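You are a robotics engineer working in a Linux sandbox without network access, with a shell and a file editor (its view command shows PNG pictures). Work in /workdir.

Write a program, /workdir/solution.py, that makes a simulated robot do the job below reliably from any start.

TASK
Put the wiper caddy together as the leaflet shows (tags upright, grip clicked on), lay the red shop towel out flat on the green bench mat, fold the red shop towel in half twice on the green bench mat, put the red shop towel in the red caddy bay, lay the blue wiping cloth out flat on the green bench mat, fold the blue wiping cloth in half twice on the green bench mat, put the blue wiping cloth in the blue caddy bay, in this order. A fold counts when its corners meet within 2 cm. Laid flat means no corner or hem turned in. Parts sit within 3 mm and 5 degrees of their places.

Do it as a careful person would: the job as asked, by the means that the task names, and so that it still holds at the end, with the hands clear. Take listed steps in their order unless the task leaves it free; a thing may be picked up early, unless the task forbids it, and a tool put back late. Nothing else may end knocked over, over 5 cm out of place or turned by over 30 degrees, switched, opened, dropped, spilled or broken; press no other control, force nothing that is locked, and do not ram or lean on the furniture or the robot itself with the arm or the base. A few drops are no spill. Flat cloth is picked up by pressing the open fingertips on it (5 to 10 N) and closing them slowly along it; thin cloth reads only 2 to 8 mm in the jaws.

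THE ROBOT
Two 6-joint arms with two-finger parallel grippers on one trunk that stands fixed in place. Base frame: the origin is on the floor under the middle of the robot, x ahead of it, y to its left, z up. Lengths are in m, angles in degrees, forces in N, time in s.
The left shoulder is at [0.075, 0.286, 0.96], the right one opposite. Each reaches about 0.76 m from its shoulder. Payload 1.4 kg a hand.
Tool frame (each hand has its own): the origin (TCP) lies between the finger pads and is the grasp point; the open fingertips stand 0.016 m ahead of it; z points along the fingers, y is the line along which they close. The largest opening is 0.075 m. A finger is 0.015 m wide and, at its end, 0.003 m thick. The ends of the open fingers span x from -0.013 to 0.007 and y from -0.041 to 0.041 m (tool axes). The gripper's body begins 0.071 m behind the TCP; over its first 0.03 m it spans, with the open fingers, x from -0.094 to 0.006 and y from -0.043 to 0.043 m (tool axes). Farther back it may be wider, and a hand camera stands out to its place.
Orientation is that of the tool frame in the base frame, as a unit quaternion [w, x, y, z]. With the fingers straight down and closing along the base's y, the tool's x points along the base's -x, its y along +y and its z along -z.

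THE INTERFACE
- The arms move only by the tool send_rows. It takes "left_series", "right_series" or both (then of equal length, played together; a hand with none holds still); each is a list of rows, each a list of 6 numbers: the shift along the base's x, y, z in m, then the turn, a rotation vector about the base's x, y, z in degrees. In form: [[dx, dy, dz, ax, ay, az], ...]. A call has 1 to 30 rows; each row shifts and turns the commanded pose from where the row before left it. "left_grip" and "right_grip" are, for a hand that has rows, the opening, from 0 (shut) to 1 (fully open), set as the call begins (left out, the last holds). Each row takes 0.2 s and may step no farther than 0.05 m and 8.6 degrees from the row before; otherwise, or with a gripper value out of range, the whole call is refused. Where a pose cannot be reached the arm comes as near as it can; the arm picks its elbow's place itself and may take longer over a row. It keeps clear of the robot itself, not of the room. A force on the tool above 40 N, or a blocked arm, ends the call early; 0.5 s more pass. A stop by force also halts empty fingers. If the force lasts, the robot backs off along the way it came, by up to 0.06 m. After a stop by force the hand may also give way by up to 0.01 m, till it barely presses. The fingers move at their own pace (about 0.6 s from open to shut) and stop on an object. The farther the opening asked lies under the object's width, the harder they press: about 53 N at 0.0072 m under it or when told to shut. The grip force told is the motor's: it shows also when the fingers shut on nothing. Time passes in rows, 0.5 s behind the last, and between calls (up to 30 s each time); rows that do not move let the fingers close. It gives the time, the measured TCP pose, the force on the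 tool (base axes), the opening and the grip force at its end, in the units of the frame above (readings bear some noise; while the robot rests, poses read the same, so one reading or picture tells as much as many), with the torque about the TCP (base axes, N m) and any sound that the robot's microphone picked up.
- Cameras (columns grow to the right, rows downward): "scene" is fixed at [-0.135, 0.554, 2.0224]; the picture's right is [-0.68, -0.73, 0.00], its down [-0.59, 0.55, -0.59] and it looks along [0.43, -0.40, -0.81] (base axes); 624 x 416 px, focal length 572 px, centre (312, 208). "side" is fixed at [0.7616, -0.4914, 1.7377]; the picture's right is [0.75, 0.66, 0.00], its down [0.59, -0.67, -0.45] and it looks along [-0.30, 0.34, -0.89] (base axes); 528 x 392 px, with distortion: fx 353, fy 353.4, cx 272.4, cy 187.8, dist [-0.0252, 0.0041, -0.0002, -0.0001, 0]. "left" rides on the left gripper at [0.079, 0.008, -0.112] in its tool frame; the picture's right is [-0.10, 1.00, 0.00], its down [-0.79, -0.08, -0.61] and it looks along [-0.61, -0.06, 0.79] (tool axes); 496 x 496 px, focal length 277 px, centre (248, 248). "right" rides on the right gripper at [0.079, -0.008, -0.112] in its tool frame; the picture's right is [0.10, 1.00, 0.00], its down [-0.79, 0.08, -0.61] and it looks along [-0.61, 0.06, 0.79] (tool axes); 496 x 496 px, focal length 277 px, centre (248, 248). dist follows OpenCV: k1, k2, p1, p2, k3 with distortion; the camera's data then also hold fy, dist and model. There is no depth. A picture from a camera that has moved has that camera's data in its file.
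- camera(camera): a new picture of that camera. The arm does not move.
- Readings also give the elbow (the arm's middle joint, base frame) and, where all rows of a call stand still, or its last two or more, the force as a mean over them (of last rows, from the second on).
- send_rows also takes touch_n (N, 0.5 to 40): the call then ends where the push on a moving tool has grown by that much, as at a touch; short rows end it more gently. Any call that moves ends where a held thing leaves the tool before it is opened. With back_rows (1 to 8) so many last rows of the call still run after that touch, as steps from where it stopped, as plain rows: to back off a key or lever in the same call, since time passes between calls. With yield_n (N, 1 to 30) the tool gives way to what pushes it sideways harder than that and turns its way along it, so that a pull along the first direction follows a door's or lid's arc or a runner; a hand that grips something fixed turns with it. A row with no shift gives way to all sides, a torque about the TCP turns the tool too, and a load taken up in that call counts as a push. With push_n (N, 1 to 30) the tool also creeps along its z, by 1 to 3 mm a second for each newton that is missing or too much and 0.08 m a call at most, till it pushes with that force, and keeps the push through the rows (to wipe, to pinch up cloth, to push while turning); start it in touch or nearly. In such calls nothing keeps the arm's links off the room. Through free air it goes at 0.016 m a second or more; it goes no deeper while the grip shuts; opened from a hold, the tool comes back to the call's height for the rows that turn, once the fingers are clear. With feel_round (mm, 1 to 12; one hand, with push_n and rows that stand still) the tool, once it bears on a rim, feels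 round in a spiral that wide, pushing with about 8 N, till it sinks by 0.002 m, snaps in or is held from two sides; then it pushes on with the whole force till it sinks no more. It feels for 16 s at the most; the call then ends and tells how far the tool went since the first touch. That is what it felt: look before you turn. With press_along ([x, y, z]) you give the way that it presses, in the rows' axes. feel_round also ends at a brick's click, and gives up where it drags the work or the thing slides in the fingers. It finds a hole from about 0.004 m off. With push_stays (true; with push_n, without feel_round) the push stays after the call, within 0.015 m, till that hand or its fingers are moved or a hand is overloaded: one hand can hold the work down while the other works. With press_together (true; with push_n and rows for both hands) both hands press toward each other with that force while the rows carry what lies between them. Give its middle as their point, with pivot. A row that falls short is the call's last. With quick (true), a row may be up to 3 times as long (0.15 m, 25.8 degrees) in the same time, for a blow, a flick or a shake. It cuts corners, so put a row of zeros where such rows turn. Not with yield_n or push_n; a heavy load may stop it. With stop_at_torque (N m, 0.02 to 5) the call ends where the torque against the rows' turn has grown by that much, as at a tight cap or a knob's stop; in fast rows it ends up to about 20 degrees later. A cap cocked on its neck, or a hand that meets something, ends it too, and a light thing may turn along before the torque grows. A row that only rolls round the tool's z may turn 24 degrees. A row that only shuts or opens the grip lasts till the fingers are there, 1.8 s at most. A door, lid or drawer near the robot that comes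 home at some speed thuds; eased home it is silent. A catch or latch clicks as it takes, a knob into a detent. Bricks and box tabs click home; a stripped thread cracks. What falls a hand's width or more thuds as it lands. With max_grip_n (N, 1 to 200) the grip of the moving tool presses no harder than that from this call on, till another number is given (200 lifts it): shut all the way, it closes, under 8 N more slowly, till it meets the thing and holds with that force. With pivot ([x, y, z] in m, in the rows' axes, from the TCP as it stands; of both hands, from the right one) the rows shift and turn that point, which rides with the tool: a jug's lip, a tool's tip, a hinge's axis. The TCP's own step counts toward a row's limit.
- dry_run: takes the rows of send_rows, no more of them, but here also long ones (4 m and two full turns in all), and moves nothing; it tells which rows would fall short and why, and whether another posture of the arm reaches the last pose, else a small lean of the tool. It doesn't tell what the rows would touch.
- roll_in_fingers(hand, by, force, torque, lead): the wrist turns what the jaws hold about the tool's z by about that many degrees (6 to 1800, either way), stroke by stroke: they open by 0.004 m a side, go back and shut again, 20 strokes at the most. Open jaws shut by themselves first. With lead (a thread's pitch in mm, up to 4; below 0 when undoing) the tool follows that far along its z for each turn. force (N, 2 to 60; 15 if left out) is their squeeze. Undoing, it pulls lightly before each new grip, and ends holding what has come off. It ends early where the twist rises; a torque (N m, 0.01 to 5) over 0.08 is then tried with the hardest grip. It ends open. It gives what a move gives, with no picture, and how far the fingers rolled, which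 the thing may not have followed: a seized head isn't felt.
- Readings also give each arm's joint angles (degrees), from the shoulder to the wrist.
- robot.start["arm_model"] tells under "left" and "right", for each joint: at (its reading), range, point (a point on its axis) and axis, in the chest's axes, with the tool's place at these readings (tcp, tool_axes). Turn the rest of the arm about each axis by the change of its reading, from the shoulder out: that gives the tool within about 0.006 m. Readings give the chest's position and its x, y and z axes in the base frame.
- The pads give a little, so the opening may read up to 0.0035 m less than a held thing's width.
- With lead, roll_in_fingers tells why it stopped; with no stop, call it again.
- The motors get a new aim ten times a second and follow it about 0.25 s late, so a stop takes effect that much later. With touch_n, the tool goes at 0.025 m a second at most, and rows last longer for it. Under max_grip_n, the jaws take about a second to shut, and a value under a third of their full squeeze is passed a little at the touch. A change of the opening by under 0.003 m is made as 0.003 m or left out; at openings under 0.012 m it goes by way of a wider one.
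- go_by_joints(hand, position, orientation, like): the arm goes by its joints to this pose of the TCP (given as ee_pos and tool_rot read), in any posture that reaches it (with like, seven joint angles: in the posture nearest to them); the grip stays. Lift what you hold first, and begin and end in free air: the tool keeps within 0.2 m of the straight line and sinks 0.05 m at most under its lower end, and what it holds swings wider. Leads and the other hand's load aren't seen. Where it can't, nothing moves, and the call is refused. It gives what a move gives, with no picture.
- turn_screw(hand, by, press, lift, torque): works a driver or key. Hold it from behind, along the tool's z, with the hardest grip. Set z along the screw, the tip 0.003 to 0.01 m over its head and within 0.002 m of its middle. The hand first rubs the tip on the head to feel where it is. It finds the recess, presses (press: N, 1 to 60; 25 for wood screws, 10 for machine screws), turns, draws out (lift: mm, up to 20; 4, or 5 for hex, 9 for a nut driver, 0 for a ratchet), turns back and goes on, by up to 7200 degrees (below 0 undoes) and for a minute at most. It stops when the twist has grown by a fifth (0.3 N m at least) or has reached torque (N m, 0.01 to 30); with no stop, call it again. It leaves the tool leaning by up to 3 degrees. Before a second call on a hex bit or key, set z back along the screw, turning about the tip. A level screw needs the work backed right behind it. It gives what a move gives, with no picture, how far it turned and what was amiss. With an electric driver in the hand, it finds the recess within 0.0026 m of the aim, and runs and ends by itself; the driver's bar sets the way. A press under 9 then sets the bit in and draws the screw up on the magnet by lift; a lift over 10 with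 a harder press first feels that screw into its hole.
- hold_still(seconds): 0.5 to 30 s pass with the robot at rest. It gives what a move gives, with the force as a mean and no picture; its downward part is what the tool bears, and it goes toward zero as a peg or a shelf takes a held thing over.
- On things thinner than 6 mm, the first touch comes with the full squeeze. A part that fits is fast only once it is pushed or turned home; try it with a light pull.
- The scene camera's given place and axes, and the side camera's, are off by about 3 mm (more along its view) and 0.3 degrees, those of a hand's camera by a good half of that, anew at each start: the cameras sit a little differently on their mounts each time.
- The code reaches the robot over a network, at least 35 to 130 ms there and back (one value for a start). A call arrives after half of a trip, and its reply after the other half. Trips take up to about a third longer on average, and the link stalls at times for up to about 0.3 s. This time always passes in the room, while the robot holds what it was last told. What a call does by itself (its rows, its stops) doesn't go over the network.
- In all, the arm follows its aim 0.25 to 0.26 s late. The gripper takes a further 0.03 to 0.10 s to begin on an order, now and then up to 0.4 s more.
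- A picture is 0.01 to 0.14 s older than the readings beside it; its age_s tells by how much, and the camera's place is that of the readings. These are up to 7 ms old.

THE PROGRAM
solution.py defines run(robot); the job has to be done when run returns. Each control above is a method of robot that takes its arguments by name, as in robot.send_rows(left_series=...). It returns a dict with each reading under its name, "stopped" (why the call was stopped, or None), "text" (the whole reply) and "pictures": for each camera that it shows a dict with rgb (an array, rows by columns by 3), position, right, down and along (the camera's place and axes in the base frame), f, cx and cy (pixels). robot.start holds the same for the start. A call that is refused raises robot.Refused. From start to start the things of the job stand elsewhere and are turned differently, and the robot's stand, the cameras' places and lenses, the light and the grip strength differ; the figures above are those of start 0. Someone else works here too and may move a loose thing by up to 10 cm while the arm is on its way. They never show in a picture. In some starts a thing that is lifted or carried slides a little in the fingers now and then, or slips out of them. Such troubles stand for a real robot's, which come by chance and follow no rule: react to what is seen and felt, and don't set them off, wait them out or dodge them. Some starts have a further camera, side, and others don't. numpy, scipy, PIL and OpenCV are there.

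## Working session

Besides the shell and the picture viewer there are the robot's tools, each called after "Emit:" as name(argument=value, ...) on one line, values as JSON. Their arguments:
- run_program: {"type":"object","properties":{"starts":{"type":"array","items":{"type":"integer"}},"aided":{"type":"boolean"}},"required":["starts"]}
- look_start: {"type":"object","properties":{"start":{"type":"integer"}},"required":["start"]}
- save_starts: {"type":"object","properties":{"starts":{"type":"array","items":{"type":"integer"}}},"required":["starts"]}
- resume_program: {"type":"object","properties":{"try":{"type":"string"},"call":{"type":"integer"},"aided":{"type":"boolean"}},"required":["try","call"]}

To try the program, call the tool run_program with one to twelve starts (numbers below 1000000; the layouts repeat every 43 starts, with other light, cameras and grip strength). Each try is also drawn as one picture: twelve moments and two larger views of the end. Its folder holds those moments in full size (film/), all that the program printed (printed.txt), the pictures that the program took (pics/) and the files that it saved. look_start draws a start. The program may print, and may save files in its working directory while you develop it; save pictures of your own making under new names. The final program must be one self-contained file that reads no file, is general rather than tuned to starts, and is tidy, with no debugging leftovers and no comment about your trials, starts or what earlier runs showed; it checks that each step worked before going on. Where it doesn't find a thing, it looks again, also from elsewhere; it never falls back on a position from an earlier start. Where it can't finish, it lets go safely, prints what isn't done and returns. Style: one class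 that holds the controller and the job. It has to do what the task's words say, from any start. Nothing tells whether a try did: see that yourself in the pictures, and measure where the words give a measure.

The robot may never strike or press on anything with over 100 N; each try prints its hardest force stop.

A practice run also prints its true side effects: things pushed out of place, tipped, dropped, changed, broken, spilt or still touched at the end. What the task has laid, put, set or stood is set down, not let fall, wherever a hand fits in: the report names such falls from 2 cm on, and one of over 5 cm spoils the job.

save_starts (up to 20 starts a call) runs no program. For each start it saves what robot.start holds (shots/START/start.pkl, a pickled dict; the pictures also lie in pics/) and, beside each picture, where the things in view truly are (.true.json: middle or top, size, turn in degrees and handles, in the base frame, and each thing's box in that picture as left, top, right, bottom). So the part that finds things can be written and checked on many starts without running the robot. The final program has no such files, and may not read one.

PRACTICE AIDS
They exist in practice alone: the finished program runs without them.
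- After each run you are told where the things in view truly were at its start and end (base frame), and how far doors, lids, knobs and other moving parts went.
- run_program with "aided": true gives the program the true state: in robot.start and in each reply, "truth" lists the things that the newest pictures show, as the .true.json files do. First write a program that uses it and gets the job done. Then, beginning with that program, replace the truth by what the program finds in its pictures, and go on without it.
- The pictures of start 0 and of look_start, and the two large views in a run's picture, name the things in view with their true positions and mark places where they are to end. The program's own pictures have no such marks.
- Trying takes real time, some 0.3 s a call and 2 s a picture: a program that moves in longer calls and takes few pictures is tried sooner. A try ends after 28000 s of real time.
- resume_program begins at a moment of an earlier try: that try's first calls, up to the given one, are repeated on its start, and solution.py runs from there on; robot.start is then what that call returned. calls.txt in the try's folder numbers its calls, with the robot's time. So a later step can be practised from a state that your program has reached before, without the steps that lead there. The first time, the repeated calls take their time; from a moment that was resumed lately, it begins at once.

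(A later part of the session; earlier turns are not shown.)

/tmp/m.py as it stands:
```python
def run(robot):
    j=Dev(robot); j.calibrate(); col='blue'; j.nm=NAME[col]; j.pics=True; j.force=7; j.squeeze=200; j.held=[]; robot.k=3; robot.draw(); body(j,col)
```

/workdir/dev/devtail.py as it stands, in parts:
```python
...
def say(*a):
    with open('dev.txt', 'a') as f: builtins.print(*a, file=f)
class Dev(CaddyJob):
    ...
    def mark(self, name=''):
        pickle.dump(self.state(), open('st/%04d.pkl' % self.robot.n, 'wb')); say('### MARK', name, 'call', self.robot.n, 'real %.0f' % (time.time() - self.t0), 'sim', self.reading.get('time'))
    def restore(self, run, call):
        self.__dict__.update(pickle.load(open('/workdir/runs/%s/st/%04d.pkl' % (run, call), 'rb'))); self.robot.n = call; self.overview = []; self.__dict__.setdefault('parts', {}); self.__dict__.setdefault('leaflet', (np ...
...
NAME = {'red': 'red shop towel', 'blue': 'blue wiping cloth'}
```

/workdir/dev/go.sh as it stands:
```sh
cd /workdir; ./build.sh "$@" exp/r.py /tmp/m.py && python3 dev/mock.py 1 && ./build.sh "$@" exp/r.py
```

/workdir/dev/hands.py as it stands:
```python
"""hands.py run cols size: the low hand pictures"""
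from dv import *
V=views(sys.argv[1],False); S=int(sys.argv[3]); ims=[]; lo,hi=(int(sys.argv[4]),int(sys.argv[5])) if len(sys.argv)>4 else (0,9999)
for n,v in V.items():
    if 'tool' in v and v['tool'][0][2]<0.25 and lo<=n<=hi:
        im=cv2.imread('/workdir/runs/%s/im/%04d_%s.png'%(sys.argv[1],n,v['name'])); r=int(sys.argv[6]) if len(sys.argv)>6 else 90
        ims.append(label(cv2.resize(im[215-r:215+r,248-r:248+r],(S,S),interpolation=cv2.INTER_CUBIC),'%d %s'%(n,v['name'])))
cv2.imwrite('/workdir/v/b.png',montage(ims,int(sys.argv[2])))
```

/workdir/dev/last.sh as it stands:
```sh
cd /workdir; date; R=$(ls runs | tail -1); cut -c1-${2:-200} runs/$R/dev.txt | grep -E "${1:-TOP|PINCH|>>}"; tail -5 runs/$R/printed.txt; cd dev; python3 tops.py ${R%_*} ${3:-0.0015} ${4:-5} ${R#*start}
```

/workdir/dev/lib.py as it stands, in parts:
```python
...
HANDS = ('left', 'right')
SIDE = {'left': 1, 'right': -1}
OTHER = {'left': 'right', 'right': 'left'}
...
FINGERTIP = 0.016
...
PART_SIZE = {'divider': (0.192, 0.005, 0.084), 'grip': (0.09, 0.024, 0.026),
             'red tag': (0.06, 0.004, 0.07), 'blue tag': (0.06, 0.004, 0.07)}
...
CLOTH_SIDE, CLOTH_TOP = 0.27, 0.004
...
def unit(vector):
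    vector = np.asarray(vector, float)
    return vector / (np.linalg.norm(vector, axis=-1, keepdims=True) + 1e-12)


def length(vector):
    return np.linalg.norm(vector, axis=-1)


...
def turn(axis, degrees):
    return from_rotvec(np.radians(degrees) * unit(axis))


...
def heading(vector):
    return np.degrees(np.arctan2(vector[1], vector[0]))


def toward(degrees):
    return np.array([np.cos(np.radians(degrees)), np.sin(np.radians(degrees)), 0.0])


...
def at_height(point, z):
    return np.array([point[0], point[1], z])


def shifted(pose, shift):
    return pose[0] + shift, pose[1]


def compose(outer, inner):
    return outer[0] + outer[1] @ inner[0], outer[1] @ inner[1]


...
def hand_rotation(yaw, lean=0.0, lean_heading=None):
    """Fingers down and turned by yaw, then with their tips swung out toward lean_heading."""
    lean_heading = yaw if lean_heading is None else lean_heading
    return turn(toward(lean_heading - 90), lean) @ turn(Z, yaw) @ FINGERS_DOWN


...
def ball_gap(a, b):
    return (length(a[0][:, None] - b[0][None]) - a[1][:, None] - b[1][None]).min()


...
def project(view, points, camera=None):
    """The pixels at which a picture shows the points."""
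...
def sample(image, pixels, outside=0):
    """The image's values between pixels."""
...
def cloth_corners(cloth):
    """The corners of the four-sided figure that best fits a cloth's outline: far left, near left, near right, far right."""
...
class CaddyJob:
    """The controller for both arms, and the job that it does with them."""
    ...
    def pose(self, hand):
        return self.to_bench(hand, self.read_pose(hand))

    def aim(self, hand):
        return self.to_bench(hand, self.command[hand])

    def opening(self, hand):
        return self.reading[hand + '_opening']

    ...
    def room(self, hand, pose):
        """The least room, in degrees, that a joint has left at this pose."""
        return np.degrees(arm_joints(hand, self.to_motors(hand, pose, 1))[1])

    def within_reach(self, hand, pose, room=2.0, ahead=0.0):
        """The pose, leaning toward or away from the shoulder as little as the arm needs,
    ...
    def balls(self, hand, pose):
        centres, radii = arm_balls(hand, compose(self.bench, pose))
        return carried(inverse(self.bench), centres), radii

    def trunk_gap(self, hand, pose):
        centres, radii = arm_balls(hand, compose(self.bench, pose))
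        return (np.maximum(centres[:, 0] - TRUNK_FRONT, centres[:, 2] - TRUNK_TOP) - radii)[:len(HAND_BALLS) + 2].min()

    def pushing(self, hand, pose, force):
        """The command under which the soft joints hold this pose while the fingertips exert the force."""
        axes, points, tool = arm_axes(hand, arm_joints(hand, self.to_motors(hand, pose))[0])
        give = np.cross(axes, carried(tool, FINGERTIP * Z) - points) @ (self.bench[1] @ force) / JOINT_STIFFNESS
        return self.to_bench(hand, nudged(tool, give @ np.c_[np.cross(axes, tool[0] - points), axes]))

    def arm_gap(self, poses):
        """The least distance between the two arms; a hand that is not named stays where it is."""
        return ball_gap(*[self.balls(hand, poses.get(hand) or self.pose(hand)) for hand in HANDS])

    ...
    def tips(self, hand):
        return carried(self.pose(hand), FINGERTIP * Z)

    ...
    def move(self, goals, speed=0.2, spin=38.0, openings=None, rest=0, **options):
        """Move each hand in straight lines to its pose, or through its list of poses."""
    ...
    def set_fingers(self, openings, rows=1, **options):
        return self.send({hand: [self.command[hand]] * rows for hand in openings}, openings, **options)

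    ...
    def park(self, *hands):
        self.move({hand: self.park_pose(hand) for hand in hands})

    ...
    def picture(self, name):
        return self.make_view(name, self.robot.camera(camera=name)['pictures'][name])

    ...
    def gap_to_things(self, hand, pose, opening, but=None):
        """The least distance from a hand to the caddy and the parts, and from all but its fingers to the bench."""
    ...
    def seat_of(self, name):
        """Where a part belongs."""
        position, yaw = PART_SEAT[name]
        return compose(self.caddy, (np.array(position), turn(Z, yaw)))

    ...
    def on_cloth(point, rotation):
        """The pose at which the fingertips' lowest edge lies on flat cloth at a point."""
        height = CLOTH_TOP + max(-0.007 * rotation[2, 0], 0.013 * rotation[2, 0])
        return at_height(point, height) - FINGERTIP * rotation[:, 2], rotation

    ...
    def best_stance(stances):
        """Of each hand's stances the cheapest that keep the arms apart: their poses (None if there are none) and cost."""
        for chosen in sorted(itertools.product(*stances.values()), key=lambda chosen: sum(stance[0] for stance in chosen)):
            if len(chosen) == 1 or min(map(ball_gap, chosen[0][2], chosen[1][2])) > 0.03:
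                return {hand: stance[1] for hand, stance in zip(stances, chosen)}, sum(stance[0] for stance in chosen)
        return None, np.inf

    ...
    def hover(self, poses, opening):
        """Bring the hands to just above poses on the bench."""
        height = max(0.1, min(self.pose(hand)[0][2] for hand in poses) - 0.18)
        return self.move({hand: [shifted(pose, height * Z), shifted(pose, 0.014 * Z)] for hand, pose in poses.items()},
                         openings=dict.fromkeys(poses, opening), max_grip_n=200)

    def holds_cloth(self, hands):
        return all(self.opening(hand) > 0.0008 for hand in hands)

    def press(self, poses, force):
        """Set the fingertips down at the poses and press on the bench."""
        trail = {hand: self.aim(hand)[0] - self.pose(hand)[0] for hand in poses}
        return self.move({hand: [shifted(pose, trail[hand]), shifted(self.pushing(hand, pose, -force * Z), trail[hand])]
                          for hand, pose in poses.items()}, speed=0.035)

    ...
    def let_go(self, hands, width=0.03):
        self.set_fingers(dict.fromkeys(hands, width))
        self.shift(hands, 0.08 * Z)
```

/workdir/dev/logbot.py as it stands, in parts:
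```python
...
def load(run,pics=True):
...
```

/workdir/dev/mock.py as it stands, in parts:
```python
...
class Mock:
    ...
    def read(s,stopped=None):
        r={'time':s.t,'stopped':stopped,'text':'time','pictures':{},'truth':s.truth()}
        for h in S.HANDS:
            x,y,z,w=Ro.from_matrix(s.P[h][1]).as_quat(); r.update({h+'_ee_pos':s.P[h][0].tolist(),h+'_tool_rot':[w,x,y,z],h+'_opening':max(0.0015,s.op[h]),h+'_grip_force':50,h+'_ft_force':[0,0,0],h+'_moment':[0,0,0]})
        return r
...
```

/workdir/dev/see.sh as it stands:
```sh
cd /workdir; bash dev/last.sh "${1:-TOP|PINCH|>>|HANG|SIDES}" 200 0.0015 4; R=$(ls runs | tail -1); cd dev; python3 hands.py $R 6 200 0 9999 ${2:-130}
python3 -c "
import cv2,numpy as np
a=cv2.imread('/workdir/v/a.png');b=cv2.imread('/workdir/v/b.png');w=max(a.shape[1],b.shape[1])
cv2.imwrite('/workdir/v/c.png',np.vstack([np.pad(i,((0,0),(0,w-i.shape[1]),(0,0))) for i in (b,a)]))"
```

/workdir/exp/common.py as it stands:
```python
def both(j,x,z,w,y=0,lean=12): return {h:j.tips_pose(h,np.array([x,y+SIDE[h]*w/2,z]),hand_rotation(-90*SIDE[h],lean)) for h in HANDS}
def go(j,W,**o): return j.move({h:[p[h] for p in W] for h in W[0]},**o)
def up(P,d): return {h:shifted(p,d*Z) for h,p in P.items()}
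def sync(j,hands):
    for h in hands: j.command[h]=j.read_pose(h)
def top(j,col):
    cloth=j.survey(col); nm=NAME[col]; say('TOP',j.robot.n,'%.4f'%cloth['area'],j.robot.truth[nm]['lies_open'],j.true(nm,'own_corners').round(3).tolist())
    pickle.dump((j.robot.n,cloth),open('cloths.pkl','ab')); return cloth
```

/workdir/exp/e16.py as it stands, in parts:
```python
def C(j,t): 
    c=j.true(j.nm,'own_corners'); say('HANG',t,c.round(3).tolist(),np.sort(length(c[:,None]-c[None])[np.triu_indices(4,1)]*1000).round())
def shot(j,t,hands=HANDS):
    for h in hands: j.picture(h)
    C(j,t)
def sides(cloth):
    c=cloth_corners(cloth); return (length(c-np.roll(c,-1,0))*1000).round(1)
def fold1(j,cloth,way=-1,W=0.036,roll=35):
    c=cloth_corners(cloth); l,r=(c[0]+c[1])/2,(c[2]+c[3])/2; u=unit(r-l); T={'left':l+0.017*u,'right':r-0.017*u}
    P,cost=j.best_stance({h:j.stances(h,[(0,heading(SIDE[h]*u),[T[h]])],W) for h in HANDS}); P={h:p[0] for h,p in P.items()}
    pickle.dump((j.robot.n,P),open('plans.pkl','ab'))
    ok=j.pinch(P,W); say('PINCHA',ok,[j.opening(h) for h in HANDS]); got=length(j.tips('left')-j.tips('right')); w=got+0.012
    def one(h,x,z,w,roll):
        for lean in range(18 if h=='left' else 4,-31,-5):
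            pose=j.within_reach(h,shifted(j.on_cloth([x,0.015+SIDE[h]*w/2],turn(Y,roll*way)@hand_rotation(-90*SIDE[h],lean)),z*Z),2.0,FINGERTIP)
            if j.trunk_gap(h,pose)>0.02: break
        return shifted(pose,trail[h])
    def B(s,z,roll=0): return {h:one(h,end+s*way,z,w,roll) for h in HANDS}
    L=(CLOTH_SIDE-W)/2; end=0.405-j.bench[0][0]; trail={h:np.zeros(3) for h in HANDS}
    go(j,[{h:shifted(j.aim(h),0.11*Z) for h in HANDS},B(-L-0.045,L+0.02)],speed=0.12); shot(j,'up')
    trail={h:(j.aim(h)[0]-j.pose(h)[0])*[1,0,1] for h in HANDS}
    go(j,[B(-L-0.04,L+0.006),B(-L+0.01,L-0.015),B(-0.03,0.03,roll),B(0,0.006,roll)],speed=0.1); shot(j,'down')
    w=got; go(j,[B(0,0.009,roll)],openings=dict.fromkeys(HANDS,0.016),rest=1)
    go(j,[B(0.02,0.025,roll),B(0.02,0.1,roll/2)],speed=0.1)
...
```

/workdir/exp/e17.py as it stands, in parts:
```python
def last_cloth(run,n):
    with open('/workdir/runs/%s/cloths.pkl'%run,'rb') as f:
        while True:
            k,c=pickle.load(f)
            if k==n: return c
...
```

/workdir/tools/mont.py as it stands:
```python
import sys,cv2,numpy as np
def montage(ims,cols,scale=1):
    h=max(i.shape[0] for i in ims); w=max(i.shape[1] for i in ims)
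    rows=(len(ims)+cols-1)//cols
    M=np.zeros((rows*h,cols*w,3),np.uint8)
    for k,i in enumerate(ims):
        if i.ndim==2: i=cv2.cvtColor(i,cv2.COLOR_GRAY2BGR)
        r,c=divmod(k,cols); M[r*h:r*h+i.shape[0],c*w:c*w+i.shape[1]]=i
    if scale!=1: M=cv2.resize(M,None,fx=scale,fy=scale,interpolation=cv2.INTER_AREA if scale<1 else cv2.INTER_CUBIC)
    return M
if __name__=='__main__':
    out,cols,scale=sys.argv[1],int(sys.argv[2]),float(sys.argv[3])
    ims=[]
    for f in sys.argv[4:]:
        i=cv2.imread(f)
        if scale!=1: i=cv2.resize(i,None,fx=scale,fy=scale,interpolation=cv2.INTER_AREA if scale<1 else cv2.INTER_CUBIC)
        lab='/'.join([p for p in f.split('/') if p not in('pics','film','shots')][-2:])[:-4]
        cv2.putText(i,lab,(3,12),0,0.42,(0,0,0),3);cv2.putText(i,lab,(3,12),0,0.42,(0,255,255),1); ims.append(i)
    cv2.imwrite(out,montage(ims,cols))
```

View /workdir/v/c.png

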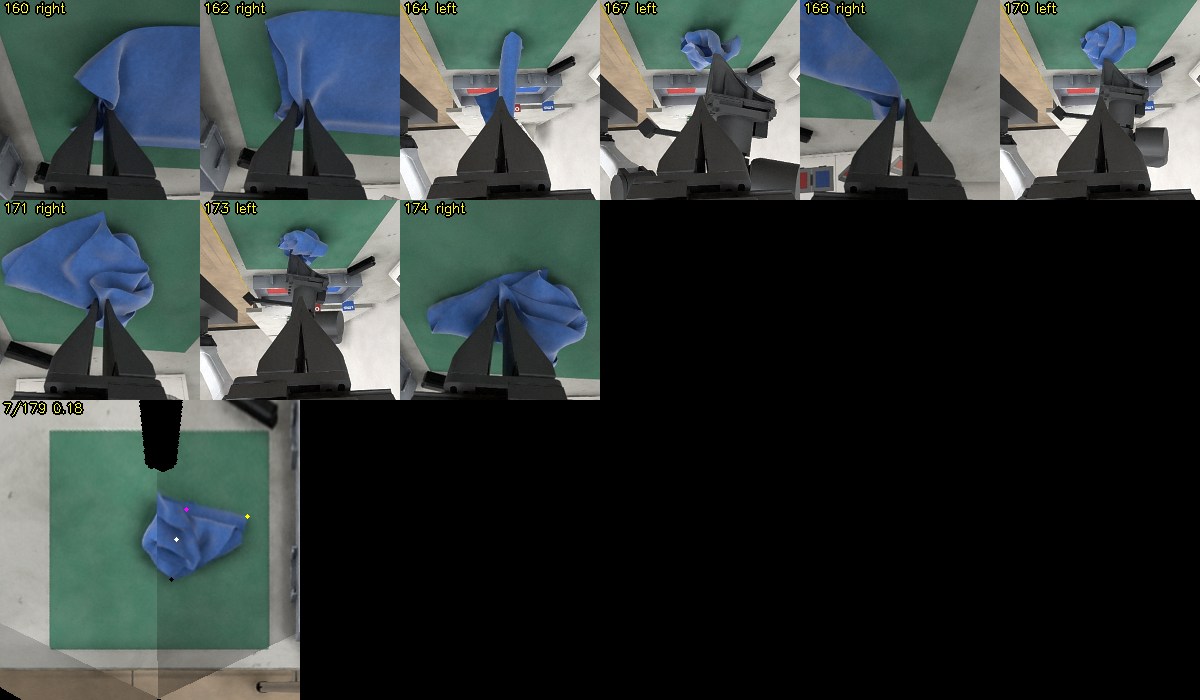

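```bash
cd /workdir/dev && cat > sim0.py <<'EOF'
from dv import *
import lib
lib.say=print
def job(mx=0.425,my=0.0):
    j=CaddyJob.__new__(CaddyJob); j.__dict__.update(pickle.load(open('/workdir/runs/025_start7/st/0154.pkl','rb')))
    j.error={h:0*j.error[h] for h in HANDS}; j.bench=(np.array([mx,my,0.74]),np.eye(3)); j.leaflet=(np.array([0.24,0,0.0]),turn(Y,30))
    j.parts={n:j.seat_of(n) for n in PART_SIZE}; j.to_motors=lambda h,p,r=2: compose(j.bench,p); return j
MATS=[(0.425,0),(0.425,-0.05),(0.375,-0.05),(0.375,-0.15)]
EOF
cat > t21.py <<'EOF'
from sim0 import *
def pair(j,c,a,w,z,roll,op,twist=(0,)):
    S={}
    for h in HANDS:
        S[h]=[]
        for lean in range(-30,61,5):
          for t in twist:
            R=turn(Z,a)@turn(Y,roll)@hand_rotation(-90*SIDE[h]+t,lean); p=shifted(j.on_cloth(c+SIDE[h]*w/2*toward(a+90)[:2],R),z*Z)
            if j.room(h,p)>3 and j.trunk_gap(h,p)>0.03 and j.gap_to_things(h,p,op)>0.006: S[h].append((((lean-10)/22)**2+(t/15)**2,[(lean,t)],[j.balls(h,p)]))
    P,cost=j.best_stance(S); return '   --    ' if P is None else '%3d,%3d  '%(P['left'][0][0],P['right'][0][0])
for m in MATS:
    j=job(*m); print(m)
    for c in ([0.41-m[0],0.02],):
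      c=np.array(c)
      for a in (-75,-60,-45,-30,30,45,60,75):
        o='a=%3d fold2 '%a+pair(j,c,a-90*np.sign(a),0.12,0,0,0.036)
        for way in (1,-1):
            d=way*toward(a)[:2]; o+='| way %2d land '%way+pair(j,c+0.05*d,a,0.245,0.006,35*way,0.01)+'start '+pair(j,c-0.1*d,a,0.245,0.13,0,0)
        print(o)
EOF
python3 t21.py
```

```text
(0.425, 0)
a=-75 fold2  35, 35  | way  1 land    --    start    --    | way -1 land    --    start    --    
a=-60 fold2  35, 35  | way  1 land    --    start    --    | way -1 land    --    start    --    
a=-45 fold2  35, 35  | way  1 land    --    start   5, 10  | way -1 land    --    start    --    
a=-30 fold2    --    | way  1 land    --    start  10, 10  | way -1 land    --    start    --    
a= 30 fold2    --    | way  1 land    --    start  10, 10  | way -1 land    --    start    --    
a= 45 fold2  30, 40  | way  1 land    --    start  10, 10  | way -1 land    --    start    --    
a= 60 fold2  35, 35  | way  1 land    --    start    --    | way -1 land    --    start    --    
a= 75 fold2  35, 35  | way  1 land    --    start    --    | way -1 land    --    start    --    
(0.425, -0.05)
a=-75 fold2  35, 35  | way  1 land    --    start    --    | way -1 land    --    start    --    
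a=-60 fold2  35, 35  | way  1 land    --    start -20, 30  | way -1 land    --    start    --    
a=-45 fold2  40, 30  | way  1 land    --    start  10, 10  | way -1 land    --    start    --    
a=-30 fold2    --    | way  1 land    --    start  10, 10  | way -1 land    --    start    --    
a= 30 fold2    --    | way  1 land    --    start  10, 10  | way -1 land    --    start    --    
a= 45 fold2  35, 35  | way  1 land    --    start  10,  5  | way -1 land    --    start    --    
a= 60 fold2  35, 35  | way  1 land    --    start    --    | way -1 land    --    start    --    
a= 75 fold2  35, 35  | way  1 land    --    start    --    | way -1 land    --    start    --    
(0.375, -0.05)
a=-75 fold2  35, 35  | way  1 land    --    start    --    | way -1 land    --    start    --    
a=-60 fold2  35, 35  | way  1 land    --    start -20, 30  | way -1 land    --    start    --    
a=-45 fold2  40, 30  | way  1 land    --    start  10, 10  | way -1 land    --    start    --    
a=-30 fold2    --    | way  1 land    --    start  10, 10  | way -1 land    --    start    --    
a= 30 fold2    --    | way  1 land    --    start  10, 10  | way -1 land    --    start    --    
a= 45 fold2  35, 35  | way  1 land    --    start  10,  5  | way -1 land    --    start    --    
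a= 60 fold2  35, 35  | way  1 land    --    start    --    | way -1 land    --    start    --    
a= 75 fold2  35, 35  | way  1 land    --    start    --    | way -1 land    --    start    --    
(0.375, -0.15)
a=-75 fold2  35, 35  | way  1 land    --    start    --    | way -1 land    --    start    --    
a=-60 fold2  40, 30  | way  1 land    --    start   5, 10  | way -1 land    --    start    --    
a=-45 fold2    --    | way  1 land    --    start  10, 10  | way -1 land    --    start    --    
a=-30 fold2    --    | way  1 land    --    start  10, 10  | way -1 land  45,-15  start    --    
a= 30 fold2    --    | way  1 land    --    start  10,  5  | way -1 land    --    start  10, -5  
a= 45 fold2    --    | way  1 land    --    start    --    | way -1 land    --    start  25,-10  
a= 60 fold2  35, 35  | way  1 land    --    start    --    | way -1 land    --    start    --    
a= 75 fold2  35, 35  | way  1 land    --    start    --    | way -1 land    --    start    --    
```

```bash
cd /workdir/dev && cat > t22.py <<'EOF'
from sim0 import *
def opts(j,h,p,z,rolls,twists,op):
    S=[]
    for lean in range(-20,51,10):
        for t in twists:
            for r in rolls:
                R=turn(X,-SIDE[h]*r)@hand_rotation(-SIDE[h]*t,lean); q=shifted(j.on_cloth(p,R),z*Z)
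                if j.room(h,q)>3 and j.trunk_gap(h,q)>0.03 and j.gap_to_things(h,q,op)>0.006: S.append(((lean/30)**2+(t/30)**2+(r/30)**2,[(r,lean,t)],[j.balls(h,q)]))
    return sorted(S,key=lambda s:s[0])
def best(S):
    for c in sorted(itertools.product(*S),key=lambda c:c[0][0]+c[1][0]):
        if ball_gap(c[0][2][0],c[1][2][0])>0.015: return c[0][1][0],c[1][1][0]
R=range(0,56,10); T=range(-30,61,15)
for m in MATS[::3]:
    j=job(*m); print(m)
    for cx in (0.38,0.41,0.44):
      for far in HANDS:
        c=np.array([cx-m[0],0.015]); P={far:c+[0.06,0],OTHER[far]:c-[0.06,0]}; near=OTHER[far]
        free={h:opts(j,h,P[h],0.005,R,T,0) for h in HANDS}; lev={h:opts(j,h,P[h],0,[0],[0],0.036) for h in HANDS}; tw={h:opts(j,h,P[h],0,[0],T,0.036) for h in HANDS}
        print(cx,'far',far,'| far level',best([lev[far],free[near]]),'| near level',best([free[far],lev[near]]),'| both free',best([free[far],free[near]]),'| twist only',best([tw[far],tw[near]]))
EOF
python3 t22.py
```

```text
(0.425, 0)
0.38 far left | far level ((0, 0, 0), (40, 10, -15)) | near level ((30, -10, 15), (0, 10, 0)) | both free ((20, -10, 0), (20, 0, 0)) | twist only ((0, -10, -30), (0, 20, 45))
0.38 far right | far level ((0, 10, 0), (50, 10, -15)) | near level ((30, -10, 15), (0, 10, 0)) | both free ((20, -10, 0), (20, 0, 0)) | twist only ((0, 10, 45), (0, 40, 60))
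0.41 far left | far level ((0, 10, 0), (50, 10, -15)) | near level ((10, -10, -30), (0, 20, 0)) | both free ((20, 0, -15), (20, 0, 0)) | twist only ((0, 10, 45), (0, 40, 15))
0.41 far right | far level ((0, 10, 0), (50, 10, -15)) | near level ((40, 0, 0), (0, 10, 0)) | both free ((20, 0, -15), (20, 0, 0)) | twist only ((0, 10, 45), (0, 40, 15))
0.44 far left | far level ((0, 10, 0), (50, 10, -15)) | near level ((30, 0, 15), (0, 30, 0)) | both free ((20, 0, -15), (20, 0, 0)) | twist only ((0, 10, -30), (0, 50, -15))
0.44 far right | far level ((0, 20, 0), (50, 30, 15)) | near level ((40, 0, 0), (0, 10, 0)) | both free ((20, 0, -15), (20, 0, 0)) | twist only ((0, 20, 45), (0, 40, 0))
(0.375, -0.15)
0.38 far left | far level None | near level ((40, 0, 0), (0, 10, 0)) | both free ((30, 0, 0), (10, 10, 0)) | twist only None
0.38 far right | far level ((0, -10, 0), (40, 0, 0)) | near level ((30, 0, 15), (0, 10, 0)) | both free ((20, -10, 0), (20, 0, 0)) | twist only ((0, -10, -30), (0, 10, 45))
0.41 far left | far level None | near level ((40, 0, 0), (0, 10, 0)) | both free ((30, 10, 0), (20, 10, 0)) | twist only ((0, 30, 45), (0, 50, -30))
0.41 far right | far level ((0, -10, 0), (30, 20, -15)) | near level ((10, -10, -15), (0, 30, 0)) | both free ((20, -10, 0), (20, 0, 0)) | twist only ((0, -10, -30), (0, 30, 0))
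0.44 far left | far level None | near level ((40, 10, 15), (0, 20, 0)) | both free ((40, 10, 0), (10, 10, 0)) | twist only ((0, 40, 45), (0, 40, 30))
0.44 far right | far level ((0, 0, 0), (40, 10, -15)) | near level ((30, 0, 15), (0, 30, 0)) | both free ((20, 0, -15), (20, 0, 0)) | twist only ((0, 0, 0), (0, 50, 0))
```

```bash
cd /workdir && sed -i 's/end=0.405-j.bench/end=0.455-j.bench/; s/def fold1(j,cloth,way=-1/def fold1(j,cloth,way=1/' exp/e16.py && cat > exp/e18.py <<'EOF'
def hem_at(j,h,col,p,n):
    """where the cloth begins on the line through p along n"""
    v=j.picture(h); s=np.arange(-0.04,0.04,0.0005); u=np.array([-n[1],n[0]])
    G=np.array([[at_height(p+a*n+b*u,CLOTH_TOP) for a in s] for b in (-0.018,-0.009,0,0.009,0.018)]); px=project(v,G)
    m=sample(v[col].astype(np.float32),px); e=[s[(r>0.5).argmax()] for r in m]; say('PINCH hem',np.round(np.array(e)*1000,1)); return p+np.median(e)*n
def fold2m(j,cloth,W=0.036,far='right',push=0.016,pf=2.5):
    c=cloth_corners(cloth); u=unit(c[0]+c[1]-c[2]-c[3]); n=np.array([u[1],-u[0]]); near=OTHER[far]; yaw=heading(n); N=at_height(n,0); col=cloth['colour']; s=SIDE[far]
    spine,hem=(c[0]+c[3])/2,(c[1]+c[2])/2
    def H(h,p,z=0,roll=0,lean=10,yaw=yaw): return j.within_reach(h,shifted(j.on_cloth(p,turn(toward(yaw),-SIDE[h]*roll)@hand_rotation(yaw,lean)),z*Z),2.0,FINGERTIP)
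    P=H(far,spine-0.004*n,lean=4); j.move({near:H(near,hem-0.12*s*u,0.12,20)}); j.hover({far:P},W); j.press({far:P},7); j.set_fingers({far:0.0}); say('PINCHS',j.opening(far)); shot(j,'spine',[far])
    j.move({far:[H(far,spine-0.004*n,0.004,lean=4),H(far,spine-0.004*n,0.006,42,0)]},speed=0.08)
    j.move({near:[H(near,hem-0.02*n,0.04)]},openings={near:W}); hem=hem_at(j,near,col,hem,n); C(j,'rolled')
    j.move({near:H(near,hem+0.02*n,0.014)},speed=0.08); trail=j.aim(near)[0]-j.pose(near)[0]
    j.press({near:H(near,hem+0.02*n)},pf); j.move({near:shifted(j.pushing(near,H(near,hem+(0.02+push)*n),pf*(0.5*N-Z)),trail)},speed=0.04); shot(j,'pushed',[near])
    j.move({near:[H(near,hem+(0.02+push)*n,0.016),H(near,hem+0.011*n,0.016)]},speed=0.08); hem=hem_at(j,near,col,hem,n)
    j.press({near:H(near,hem+0.011*n)},7); j.picture(near); j.set_fingers({near:0.0}); say('PINCHH',j.opening(near)); shot(j,'hem',[near])
    got=length(j.tips(far)-j.tips(near)); w=got+0.008; L=(CLOTH_SIDE-W)/2; mid=(j.tips(far)+j.tips(near))/2
    def B(y,z,rf=22,rn=20): return {far:H(far,np.array([mid[0]+w/2,y]),z,rf,2,0),near:H(near,np.array([mid[0]-w/2,y]),z,rn,10,0)}
    e=0.015+s*0.05
    go(j,[B(mid[1],0.02,42,0),B(mid[1],0.11),B(e-s*(L+0.045),L+0.02)],speed=0.1); shot(j,'up'); say('PINCH w',got,length(j.tips(far)-j.tips(near)))
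    go(j,[B(e-s*(L+0.04),L+0.006),B(e-s*(L-0.01),L-0.015),B(e-s*0.03,0.03,42,0),B(e,0.008,42,0)],speed=0.1); shot(j,'down')
    w=got; go(j,[B(e,0.011,42,0)],openings=dict.fromkeys(HANDS,0.02),rest=1)
    go(j,[B(e+s*0.025,0.025,42,0),B(e+s*0.025,0.1,30,15)],speed=0.1)
EOF
cat > exp/r.py <<'EOF'
def run(robot):
    j=Dev(robot); j.restore('012_start7',132); col='blue'; j.nm=NAME[col]; j.pics=True; j.force=7; j.squeeze=200
    body(j,col)
def body(j,col):
    cloth=top(j,col); fold1(j,cloth); cloth=top(j,col); say('SIDES',sides(cloth)); j.mark('f1'); fold2m(j,cloth); cloth=top(j,col); say('SIDES',sides(cloth)); C(j,'end'); j.mark('f2')
EOF
bash dev/go.sh exp/common.py exp/e16.py exp/e17.py exp/e18.py
```

```text
ok sim 91 real 10
```

Emit:
resume_program(try="012_start7", call=132, aided=true)

```text
start 7: the program ran to its end; ended at 261 s after 49 calls; force stops 0; side effects: none; picture: runs/031_start7/film.png
truly, at the start (base frame, m): divider middle [0.351, -0.49, 0.788], turned 21.0 degrees; red tag middle [0.528, -0.46, 0.781], turned 5.0 degrees; blue tag middle [0.703, -0.456, 0.781], turned 9.0 degrees; carry grip middle [0.621, -0.136, 0.753], turned 57.0 degrees; red shop towel middle [0.363, 0.343, 0.758], its own corners [[0.408, 0.37, 0.741], [0.451, 0.326, 0.757], [0.299, 0.359, 0.741], [0.326, 0.429, 0.741]], 27% lying open; green bench mat top [0.425, 0.0, 0.742], turned -90.0 degrees; red caddy bay top [0.368, -0.305, 0.744], turned -90.0 degrees; blue wiping cloth middle [0.582, 0.264, 0.755], its own corners [[0.496, 0.277, 0.741], [0.548, 0.169, 0.744], [0.567, 0.173, 0.761], [0.603, 0.39, 0.741]], 26% lying open; blue caddy bay top [0.562, -0.305, 0.744], turned -90.0 degrees; divider stand middle [0.351, -0.49, 0.753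], turned 21.0 degrees; wiper caddy middle [0.465, -0.301, 0.765], turned -90.0 degrees; first tag stand middle [0.528, -0.46, 0.753], turned 5.0 degrees
truly, at the end (base frame, m): divider middle [0.351, -0.49, 0.788], turned 21.0 degrees; red tag middle [0.528, -0.46, 0.781], turned 5.0 degrees; blue tag middle [0.703, -0.456, 0.781], turned 9.0 degrees; carry grip middle [0.621, -0.136, 0.753], turned 57.0 degrees; red shop towel middle [0.363, 0.343, 0.758], its own corners [[0.408, 0.37, 0.741], [0.451, 0.326, 0.757], [0.299, 0.359, 0.741], [0.326, 0.429, 0.741]], 27% lying open; green bench mat top [0.425, 0.0, 0.742], turned -90.0 degrees; red caddy bay top [0.368, -0.305, 0.744], turned -90.0 degrees; blue wiping cloth middle [0.366, 0.033, 0.754], its own corners [[0.331, 0.154, 0.743], [0.331, -0.102, 0.743], [0.296, 0.071, 0.743], [0.322, 0.082, 0.747]], 31% lying open; blue caddy bay top [0.562, -0.305, 0.744], turned -90.0 degrees; wiper caddy middle [0.465, -0.301, 0.765], turned -90.0 degrees
```

```bash
cd /workdir && bash dev/see.sh "" 130
```

```text
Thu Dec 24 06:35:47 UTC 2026
TOP 137 0.0753 0.99 [[0.115, 0.139, 0.005], [0.116, -0.137, 0.003], [-0.162, -0.136, 0.003], [-0.15, 0.125, 0.003]]
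PINCHA True [0.002, 0.002]
HANG up [[-0.117, 0.157, 0.017], [-0.116, -0.12, 0.015], [-0.117, -0.119, 0.016], [-0.121, 0.139, 0.025]] [  2.  20. 258. 259. 276. 277.]
HANG down [[-0.095, 0.154, 0.003], [-0.091, -0.125, 0.003], [-0.093, -0.123, 0.004], [-0.092, 0.14, 0.005]] [  3.  14. 263. 265. 277. 279.]
TOP 152 0.0385 0.52 [[-0.095, 0.154, 0.003], [-0.091, -0.125, 0.003], [-0.092, -0.123, 0.004], [-0.092, 0.14, 0.005]]
SIDES [135.5 276.5 137.8 277.6]
PINCHS 0.0
HANG spine [[-0.094, 0.154, 0.003], [-0.09, -0.125, 0.003], [-0.089, -0.122, 0.005], [-0.09, 0.141, 0.005]] [  4.  14. 263. 266. 276. 279.]
PINCH hem [-0.5 -0.5 -0.5 -0.5 -0.5]
HANG rolled [[-0.094, 0.154, 0.003], [-0.09, -0.125, 0.003], [-0.089, -0.122, 0.005], [-0.09, 0.141, 0.005]] [  4.  14. 263. 266. 276. 279.]
HANG pushed [[-0.094, 0.154, 0.003], [-0.09, -0.125, 0.003], [-0.089, -0.122, 0.005], [-0.09, 0.141, 0.005]] [  4.  14. 263. 266. 276. 279.]
PINCH hem [-1.  -1.  -0.5  0.   1. ]
PINCHH 0.002
HANG hem [[-0.094, 0.154, 0.003], [-0.09, -0.125, 0.008], [-0.102, -0.106, 0.003], [-0.097, 0.134, 0.003]] [ 20.  23. 240. 259. 260. 279.]
HANG up [[-0.094, 0.154, 0.003], [-0.108, -0.096, 0.003], [-0.116, 0.139, 0.021], [-0.095, 0.127, 0.023]] [ 24.  32.  34. 224. 236. 250.]
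PINCH w 0.12196140754748568 0.13129015661313084
HANG down [[-0.094, 0.154, 0.003], [-0.097, -0.097, 0.003], [-0.127, 0.069, 0.003], [-0.105, 0.079, 0.015]] [ 27.  77.  91. 169. 177. 251.]
TOP 181 0.0231 0.31 [[-0.094, 0.154, 0.003], [-0.094, -0.102, 0.003], [-0.129, 0.071, 0.003], [-0.103, 0.082, 0.007]]
SIDES [150.5 261.2  67.1 241.5]
HANG end [[-0.094, 0.154, 0.003], [-0.094, -0.102, 0.003], [-0.129, 0.071, 0.003], [-0.103, 0.082, 0.007]] [ 29.  73.  90. 177. 184. 256.]
```

View /workdir/v/c.png

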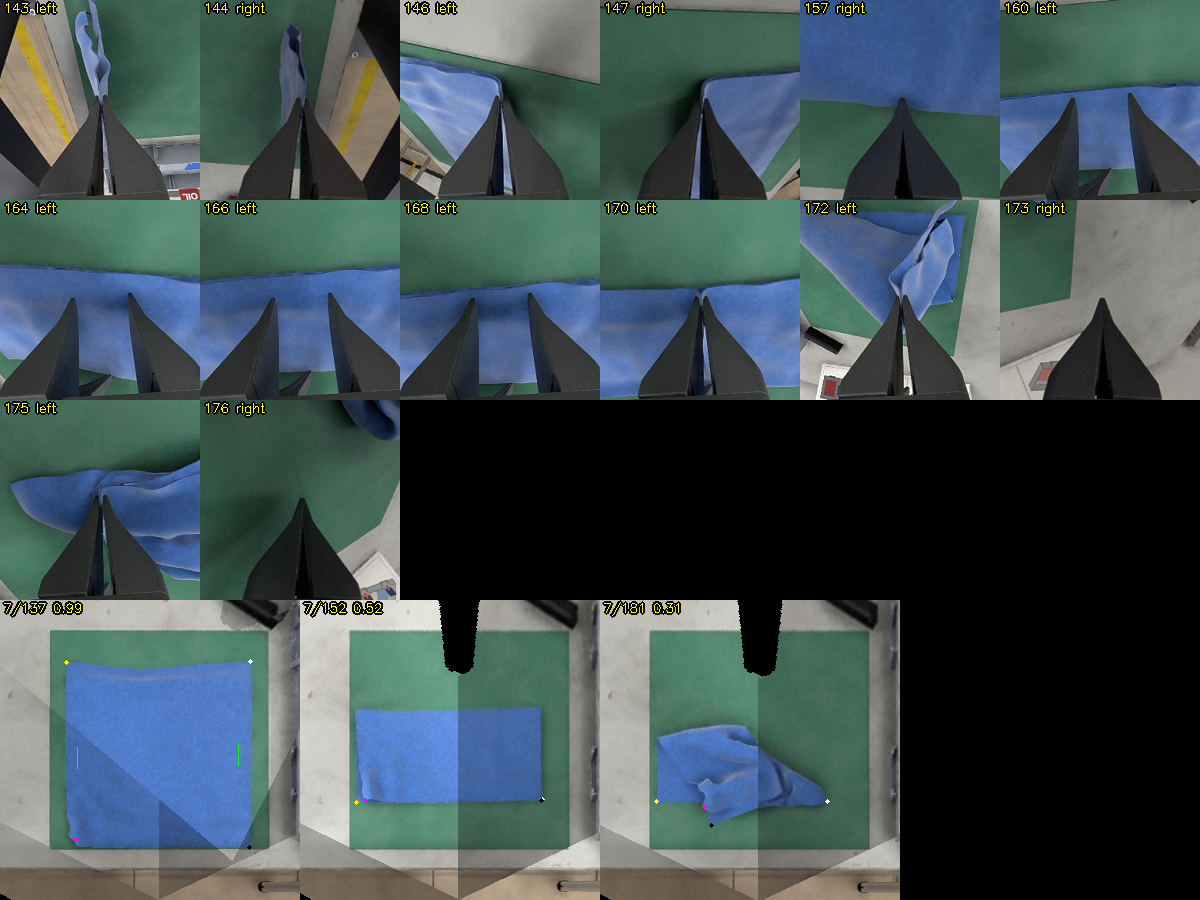

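```bash
cd /workdir && grep -E "^1(5[3-9]|6[0-9]|7[0-8]) " runs/031_start7/dev.txt | cut -c1-230; cd dev; python3 hands.py 031_start7 4 300 157 170 55
```

```text
153 fold2m 5r 2s t=228 | l [-97.6, 136.4, 140.2] e[1.6, -2.8, 0.3] F[-0.4, 0.0, 1.1] op 0.0/41  
154 hover 11r 2s t=231 | r [39.4, 17.9, 37.0] e[1.7, 1.4, 2.5] F[1.6, 0.6, -0.2] op 36.0/0 {'max_grip_n': 200} 
155 press 8r 5s t=233 | r [37.1, 15.5, 19.8] e[11.9, 10.6, 29.1] F[-2.4, -2.1, 7.9] op 36.0/0  
156 fold2m 1r 5s t=235 | r [35.7, 11.0, 20.0] e[10.8, 5.8, 29.1] F[-0.1, -0.8, 7.3] op 0.0/34  
158 fold2m 9r 8s t=237 | r [40.1, 8.4, 23.0] e[1.2, 2.0, 1.4] F[-2.9, 0.0, 1.5] op 0.0/34  
159 fold2m 4r 2s t=239 | l [-115.3, 16.5, 61.6] e[-0.1, 1.7, 0.4] F[-0.5, 2.2, 0.7] op 36.0/0  
161 fold2m 3r 1s t=240 | l [-78.7, 14.4, 36.5] e[-0.7, -0.1, 1.6] F[-0.1, 0.2, -0.6] op 36.0/0  
162 press 5r 4s t=242 | l [-76.6, 15.1, 22.7] e[3.6, -4.0, 9.7] F[-0.3, 0.4, 5.9] op 36.0/0  
163 fold2m 4r 5s t=243 | l [-75.0, 21.5, 27.1] e[-18.3, -0.4, 13.1] F[-3.9, 1.9, 11.8] op 36.0/0  
165 fold2m 5r 4s t=245 | l [-83.8, 15.2, 38.3] e[0.9, -0.3, 1.0] F[-0.1, 0.4, 0.2] op 36.0/0  
167 press 7r 4s t=247 | l [-84.9, 15.9, 22.1] e[13.4, -11.5, 19.6] F[0.1, 0.4, 7.3] op 36.0/0  
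169 fold2m 1r 6s t=249 | l [-86.7, 15.8, 22.1] e[11.5, -11.5, 19.5] F[-0.4, 1.4, 9.0] op 2.0/48  
171 go 13r 10s t=252 | r [42.0, 119.3, 156.2] e[1.7, 0.7, 1.0] F[-1.3, -0.9, -1.1] op 0.0/35 | l [-89.6, 132.2, 155.1] e[2.0, 0.7, -1.6] F[1.2, 0.0, 0.6] op 2.0/48  
174 go 12r 11s t=255 | r [41.9, -44.7, 25.8] e[1.0, 0.1, 1.9] F[0.1, 0.3, 0.3] op 0.0/34 | l [-87.3, -32.4, 32.6] e[2.2, 2.1, 3.1] F[-1.4, 2.3, 0.9] op 2.0/49  
177 go 2r 3s t=257 | r [37.9, -45.8, 24.2] e[0.4, -0.0, -2.9] F[0.8, 0.2, -0.4] op 20.0/0 | l [-85.7, -33.6, 33.5] e[1.5, 1.7, 1.5] F[0.1, 0.8, 0.2] op 20.0/0  
178 go 6r 3s t=259 | r [37.4, -68.3, 115.4] e[-0.4, 0.5, -2.8] F[0.5, 0.4, -0.1] op 20.0/0 | l [-88.2, -55.3, 117.4] e[-0.3, 1.1, -2.6] F[1.3, -1.4, 0.7] op 20.0/0  
```

View /workdir/v/b.png

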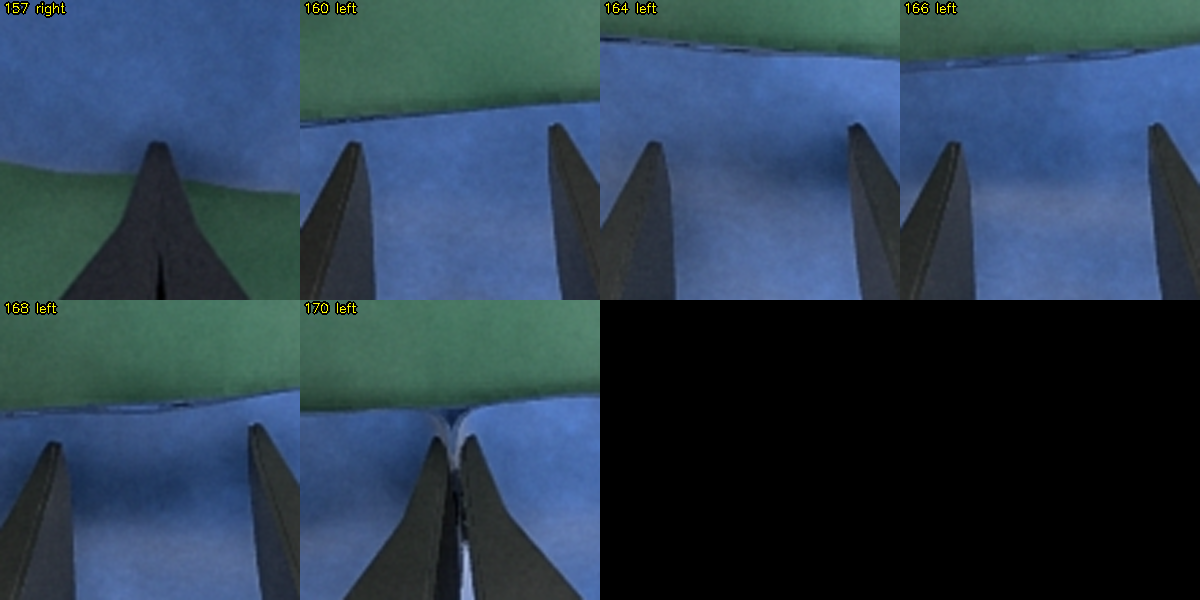

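```bash
cd /workdir && python3 - <<'EOF'
s=open('exp/e18.py').read()
a=s.index("    P=H(far,spine-0.004*n"); b=s.index("    got=length")
s=s[:a]+'''    j.park(far); j.hover({near:H(near,hem+0.016*n)},W); trail=j.aim(near)[0]-j.pose(near)[0]
    j.press({near:H(near,hem+0.016*n)},pf); j.move({near:shifted(j.pushing(near,H(near,hem+(0.016+push)*n),pf*(0.6*N-Z)),trail)},speed=0.04); shot(j,'pushed',[near])
    j.move({near:[shifted(j.pose(near),0.015*Z),H(near,hem-0.03*n-0.09*s*u,0.05,20)]},speed=0.12)
    sp=spine-0.012*n; P=H(far,sp,lean=4); j.hover({far:P},W+0.008); j.press({far:P},8); j.set_fingers({far:0.0}); say('PINCHS',j.opening(far)); shot(j,'spine',[far])
    if not j.holds_cloth([far]): return
    j.move({far:[H(far,sp,0.004,lean=4),H(far,sp,0.006,42,0)]},speed=0.08)
    j.move({near:[H(near,hem-0.01*n,0.03),H(near,hem+0.008*n,0.014)]},speed=0.12); hem=hem_at(j,near,col,hem,n); C(j,'rolled'); say('PINCH gap',j.arm_gap({near:H(near,hem+0.009*n)}))
    j.press({near:H(near,hem+0.009*n)},7); j.picture(near); j.set_fingers({near:0.0}); say('PINCHH',j.opening(near)); shot(j,'hem',[near])
'''+s[b:]
s=s.replace('push=0.016,pf=2.5','push=0.022,pf=2.0')
open('exp/e18.py','w').write(s)
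EOF
cat > exp/r.py <<'EOF'
def run(robot):
    j=Dev(robot); j.restore('031_start7',152); col='blue'; j.nm=NAME[col]; j.pics=True; j.force=7; j.squeeze=200
    body(j,col)
def body(j,col):
    cloth=last_cloth('031_start7',152); fold2m(j,cloth); j.let_go(HANDS); cloth=top(j,col); say('SIDES',sides(cloth)); C(j,'end'); j.mark('f2')
EOF
bash dev/go.sh exp/common.py exp/e16.py exp/e17.py exp/e18.py
```

```text
ok sim 68 real 11
```

Emit:
resume_program(try="031_start7", call=152, aided=true)

```text
start 7: the program ran to its end; ended at 269 s after 30 calls; force stops 0; side effects: none; picture: runs/032_start7/film.png
truly, at the start (base frame, m): divider middle [0.351, -0.49, 0.788], turned 21.0 degrees; red tag middle [0.528, -0.46, 0.781], turned 5.0 degrees; blue tag middle [0.703, -0.456, 0.781], turned 9.0 degrees; carry grip middle [0.621, -0.136, 0.753], turned 57.0 degrees; red shop towel middle [0.363, 0.343, 0.758], its own corners [[0.408, 0.37, 0.741], [0.451, 0.326, 0.757], [0.299, 0.359, 0.741], [0.326, 0.429, 0.741]], 27% lying open; green bench mat top [0.425, 0.0, 0.742], turned -90.0 degrees; red caddy bay top [0.368, -0.305, 0.744], turned -90.0 degrees; blue wiping cloth middle [0.582, 0.264, 0.755], its own corners [[0.496, 0.277, 0.741], [0.548, 0.169, 0.744], [0.567, 0.173, 0.761], [0.603, 0.39, 0.741]], 26% lying open; blue caddy bay top [0.562, -0.305, 0.744], turned -90.0 degrees; divider stand middle [0.351, -0.49, 0.753], turned 21.0 degrees; wiper caddy middle [0.465, -0.301, 0.765], turned -90.0 degrees; first tag stand middle [0.528, -0.46, 0.753], turned 5.0 degrees
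truly, at the end (base frame, m): divider middle [0.351, -0.49, 0.788], turned 21.0 degrees; red tag middle [0.528, -0.46, 0.781], turned 5.0 degrees; blue tag middle [0.703, -0.456, 0.781], turned 9.0 degrees; carry grip middle [0.621, -0.136, 0.753], turned 57.0 degrees; red shop towel middle [0.363, 0.343, 0.758], its own corners [[0.408, 0.37, 0.741], [0.451, 0.326, 0.757], [0.299, 0.359, 0.741], [0.326, 0.429, 0.741]], 27% lying open; green bench mat top [0.425, 0.0, 0.742], turned -90.0 degrees; red caddy bay top [0.368, -0.305, 0.744], turned -90.0 degrees; blue wiping cloth middle [0.405, 0.018, 0.75], its own corners [[0.338, 0.093, 0.743], [0.337, 0.081, 0.743], [0.333, 0.036, 0.744], [0.353, 0.051, 0.747]], 27% lying open; blue caddy bay top [0.562, -0.305, 0.744], turned -90.0 degrees; wiper caddy middle [0.465, -0.301, 0.765], turned -90.0 degrees
```

```bash
cd /workdir && bash dev/see.sh "" 110
```

```text
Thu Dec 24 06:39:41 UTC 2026
HANG pushed [[-0.095, 0.154, 0.003], [-0.091, -0.125, 0.003], [-0.092, -0.121, 0.004], [-0.092, 0.14, 0.005]] [  4.  14. 261. 265. 275. 279.]
PINCHS 0.0077
HANG spine [[-0.088, 0.154, 0.003], [-0.085, -0.125, 0.003], [-0.074, -0.116, 0.005], [-0.081, 0.14, 0.006]] [ 14.  16. 256. 265. 270. 279.]
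PINCH hem [ 5.5  6.   7.   9.5 12.5]
HANG rolled [[-0.087, 0.152, 0.003], [-0.084, -0.121, 0.003], [-0.073, -0.11, 0.005], [-0.079, 0.134, 0.006]] [ 16.  20. 244. 255. 262. 273.]
PINCH gap 0.014090438640769934
PINCHH 0.0027
HANG hem [[-0.093, 0.139, 0.003], [-0.09, -0.111, 0.003], [-0.086, -0.097, 0.005], [-0.086, 0.113, 0.005]] [ 15.  27. 210. 224. 236. 250.]
HANG up [[-0.079, 0.129, 0.009], [-0.086, 0.11, 0.013], [-0.086, 0.113, 0.03], [-0.073, 0.131, 0.059]] [17. 21. 27. 37. 50. 52.]
PINCH w 0.1108134193435284 0.11503445200988763
HANG down [[-0.087, 0.093, 0.003], [-0.088, 0.081, 0.003], [-0.092, 0.036, 0.004], [-0.071, 0.05, 0.008]] [12. 26. 36. 45. 46. 57.]
TOP 182 0.0193 0.27 [[-0.087, 0.093, 0.003], [-0.088, 0.081, 0.003], [-0.092, 0.036, 0.004], [-0.072, 0.051, 0.007]]
SIDES [140.1 145.8 134.7 131.6]
HANG end [[-0.087, 0.093, 0.003], [-0.088, 0.081, 0.003], [-0.092, 0.036, 0.004], [-0.072, 0.051, 0.007]] [12. 25. 34. 45. 45. 57.]
```

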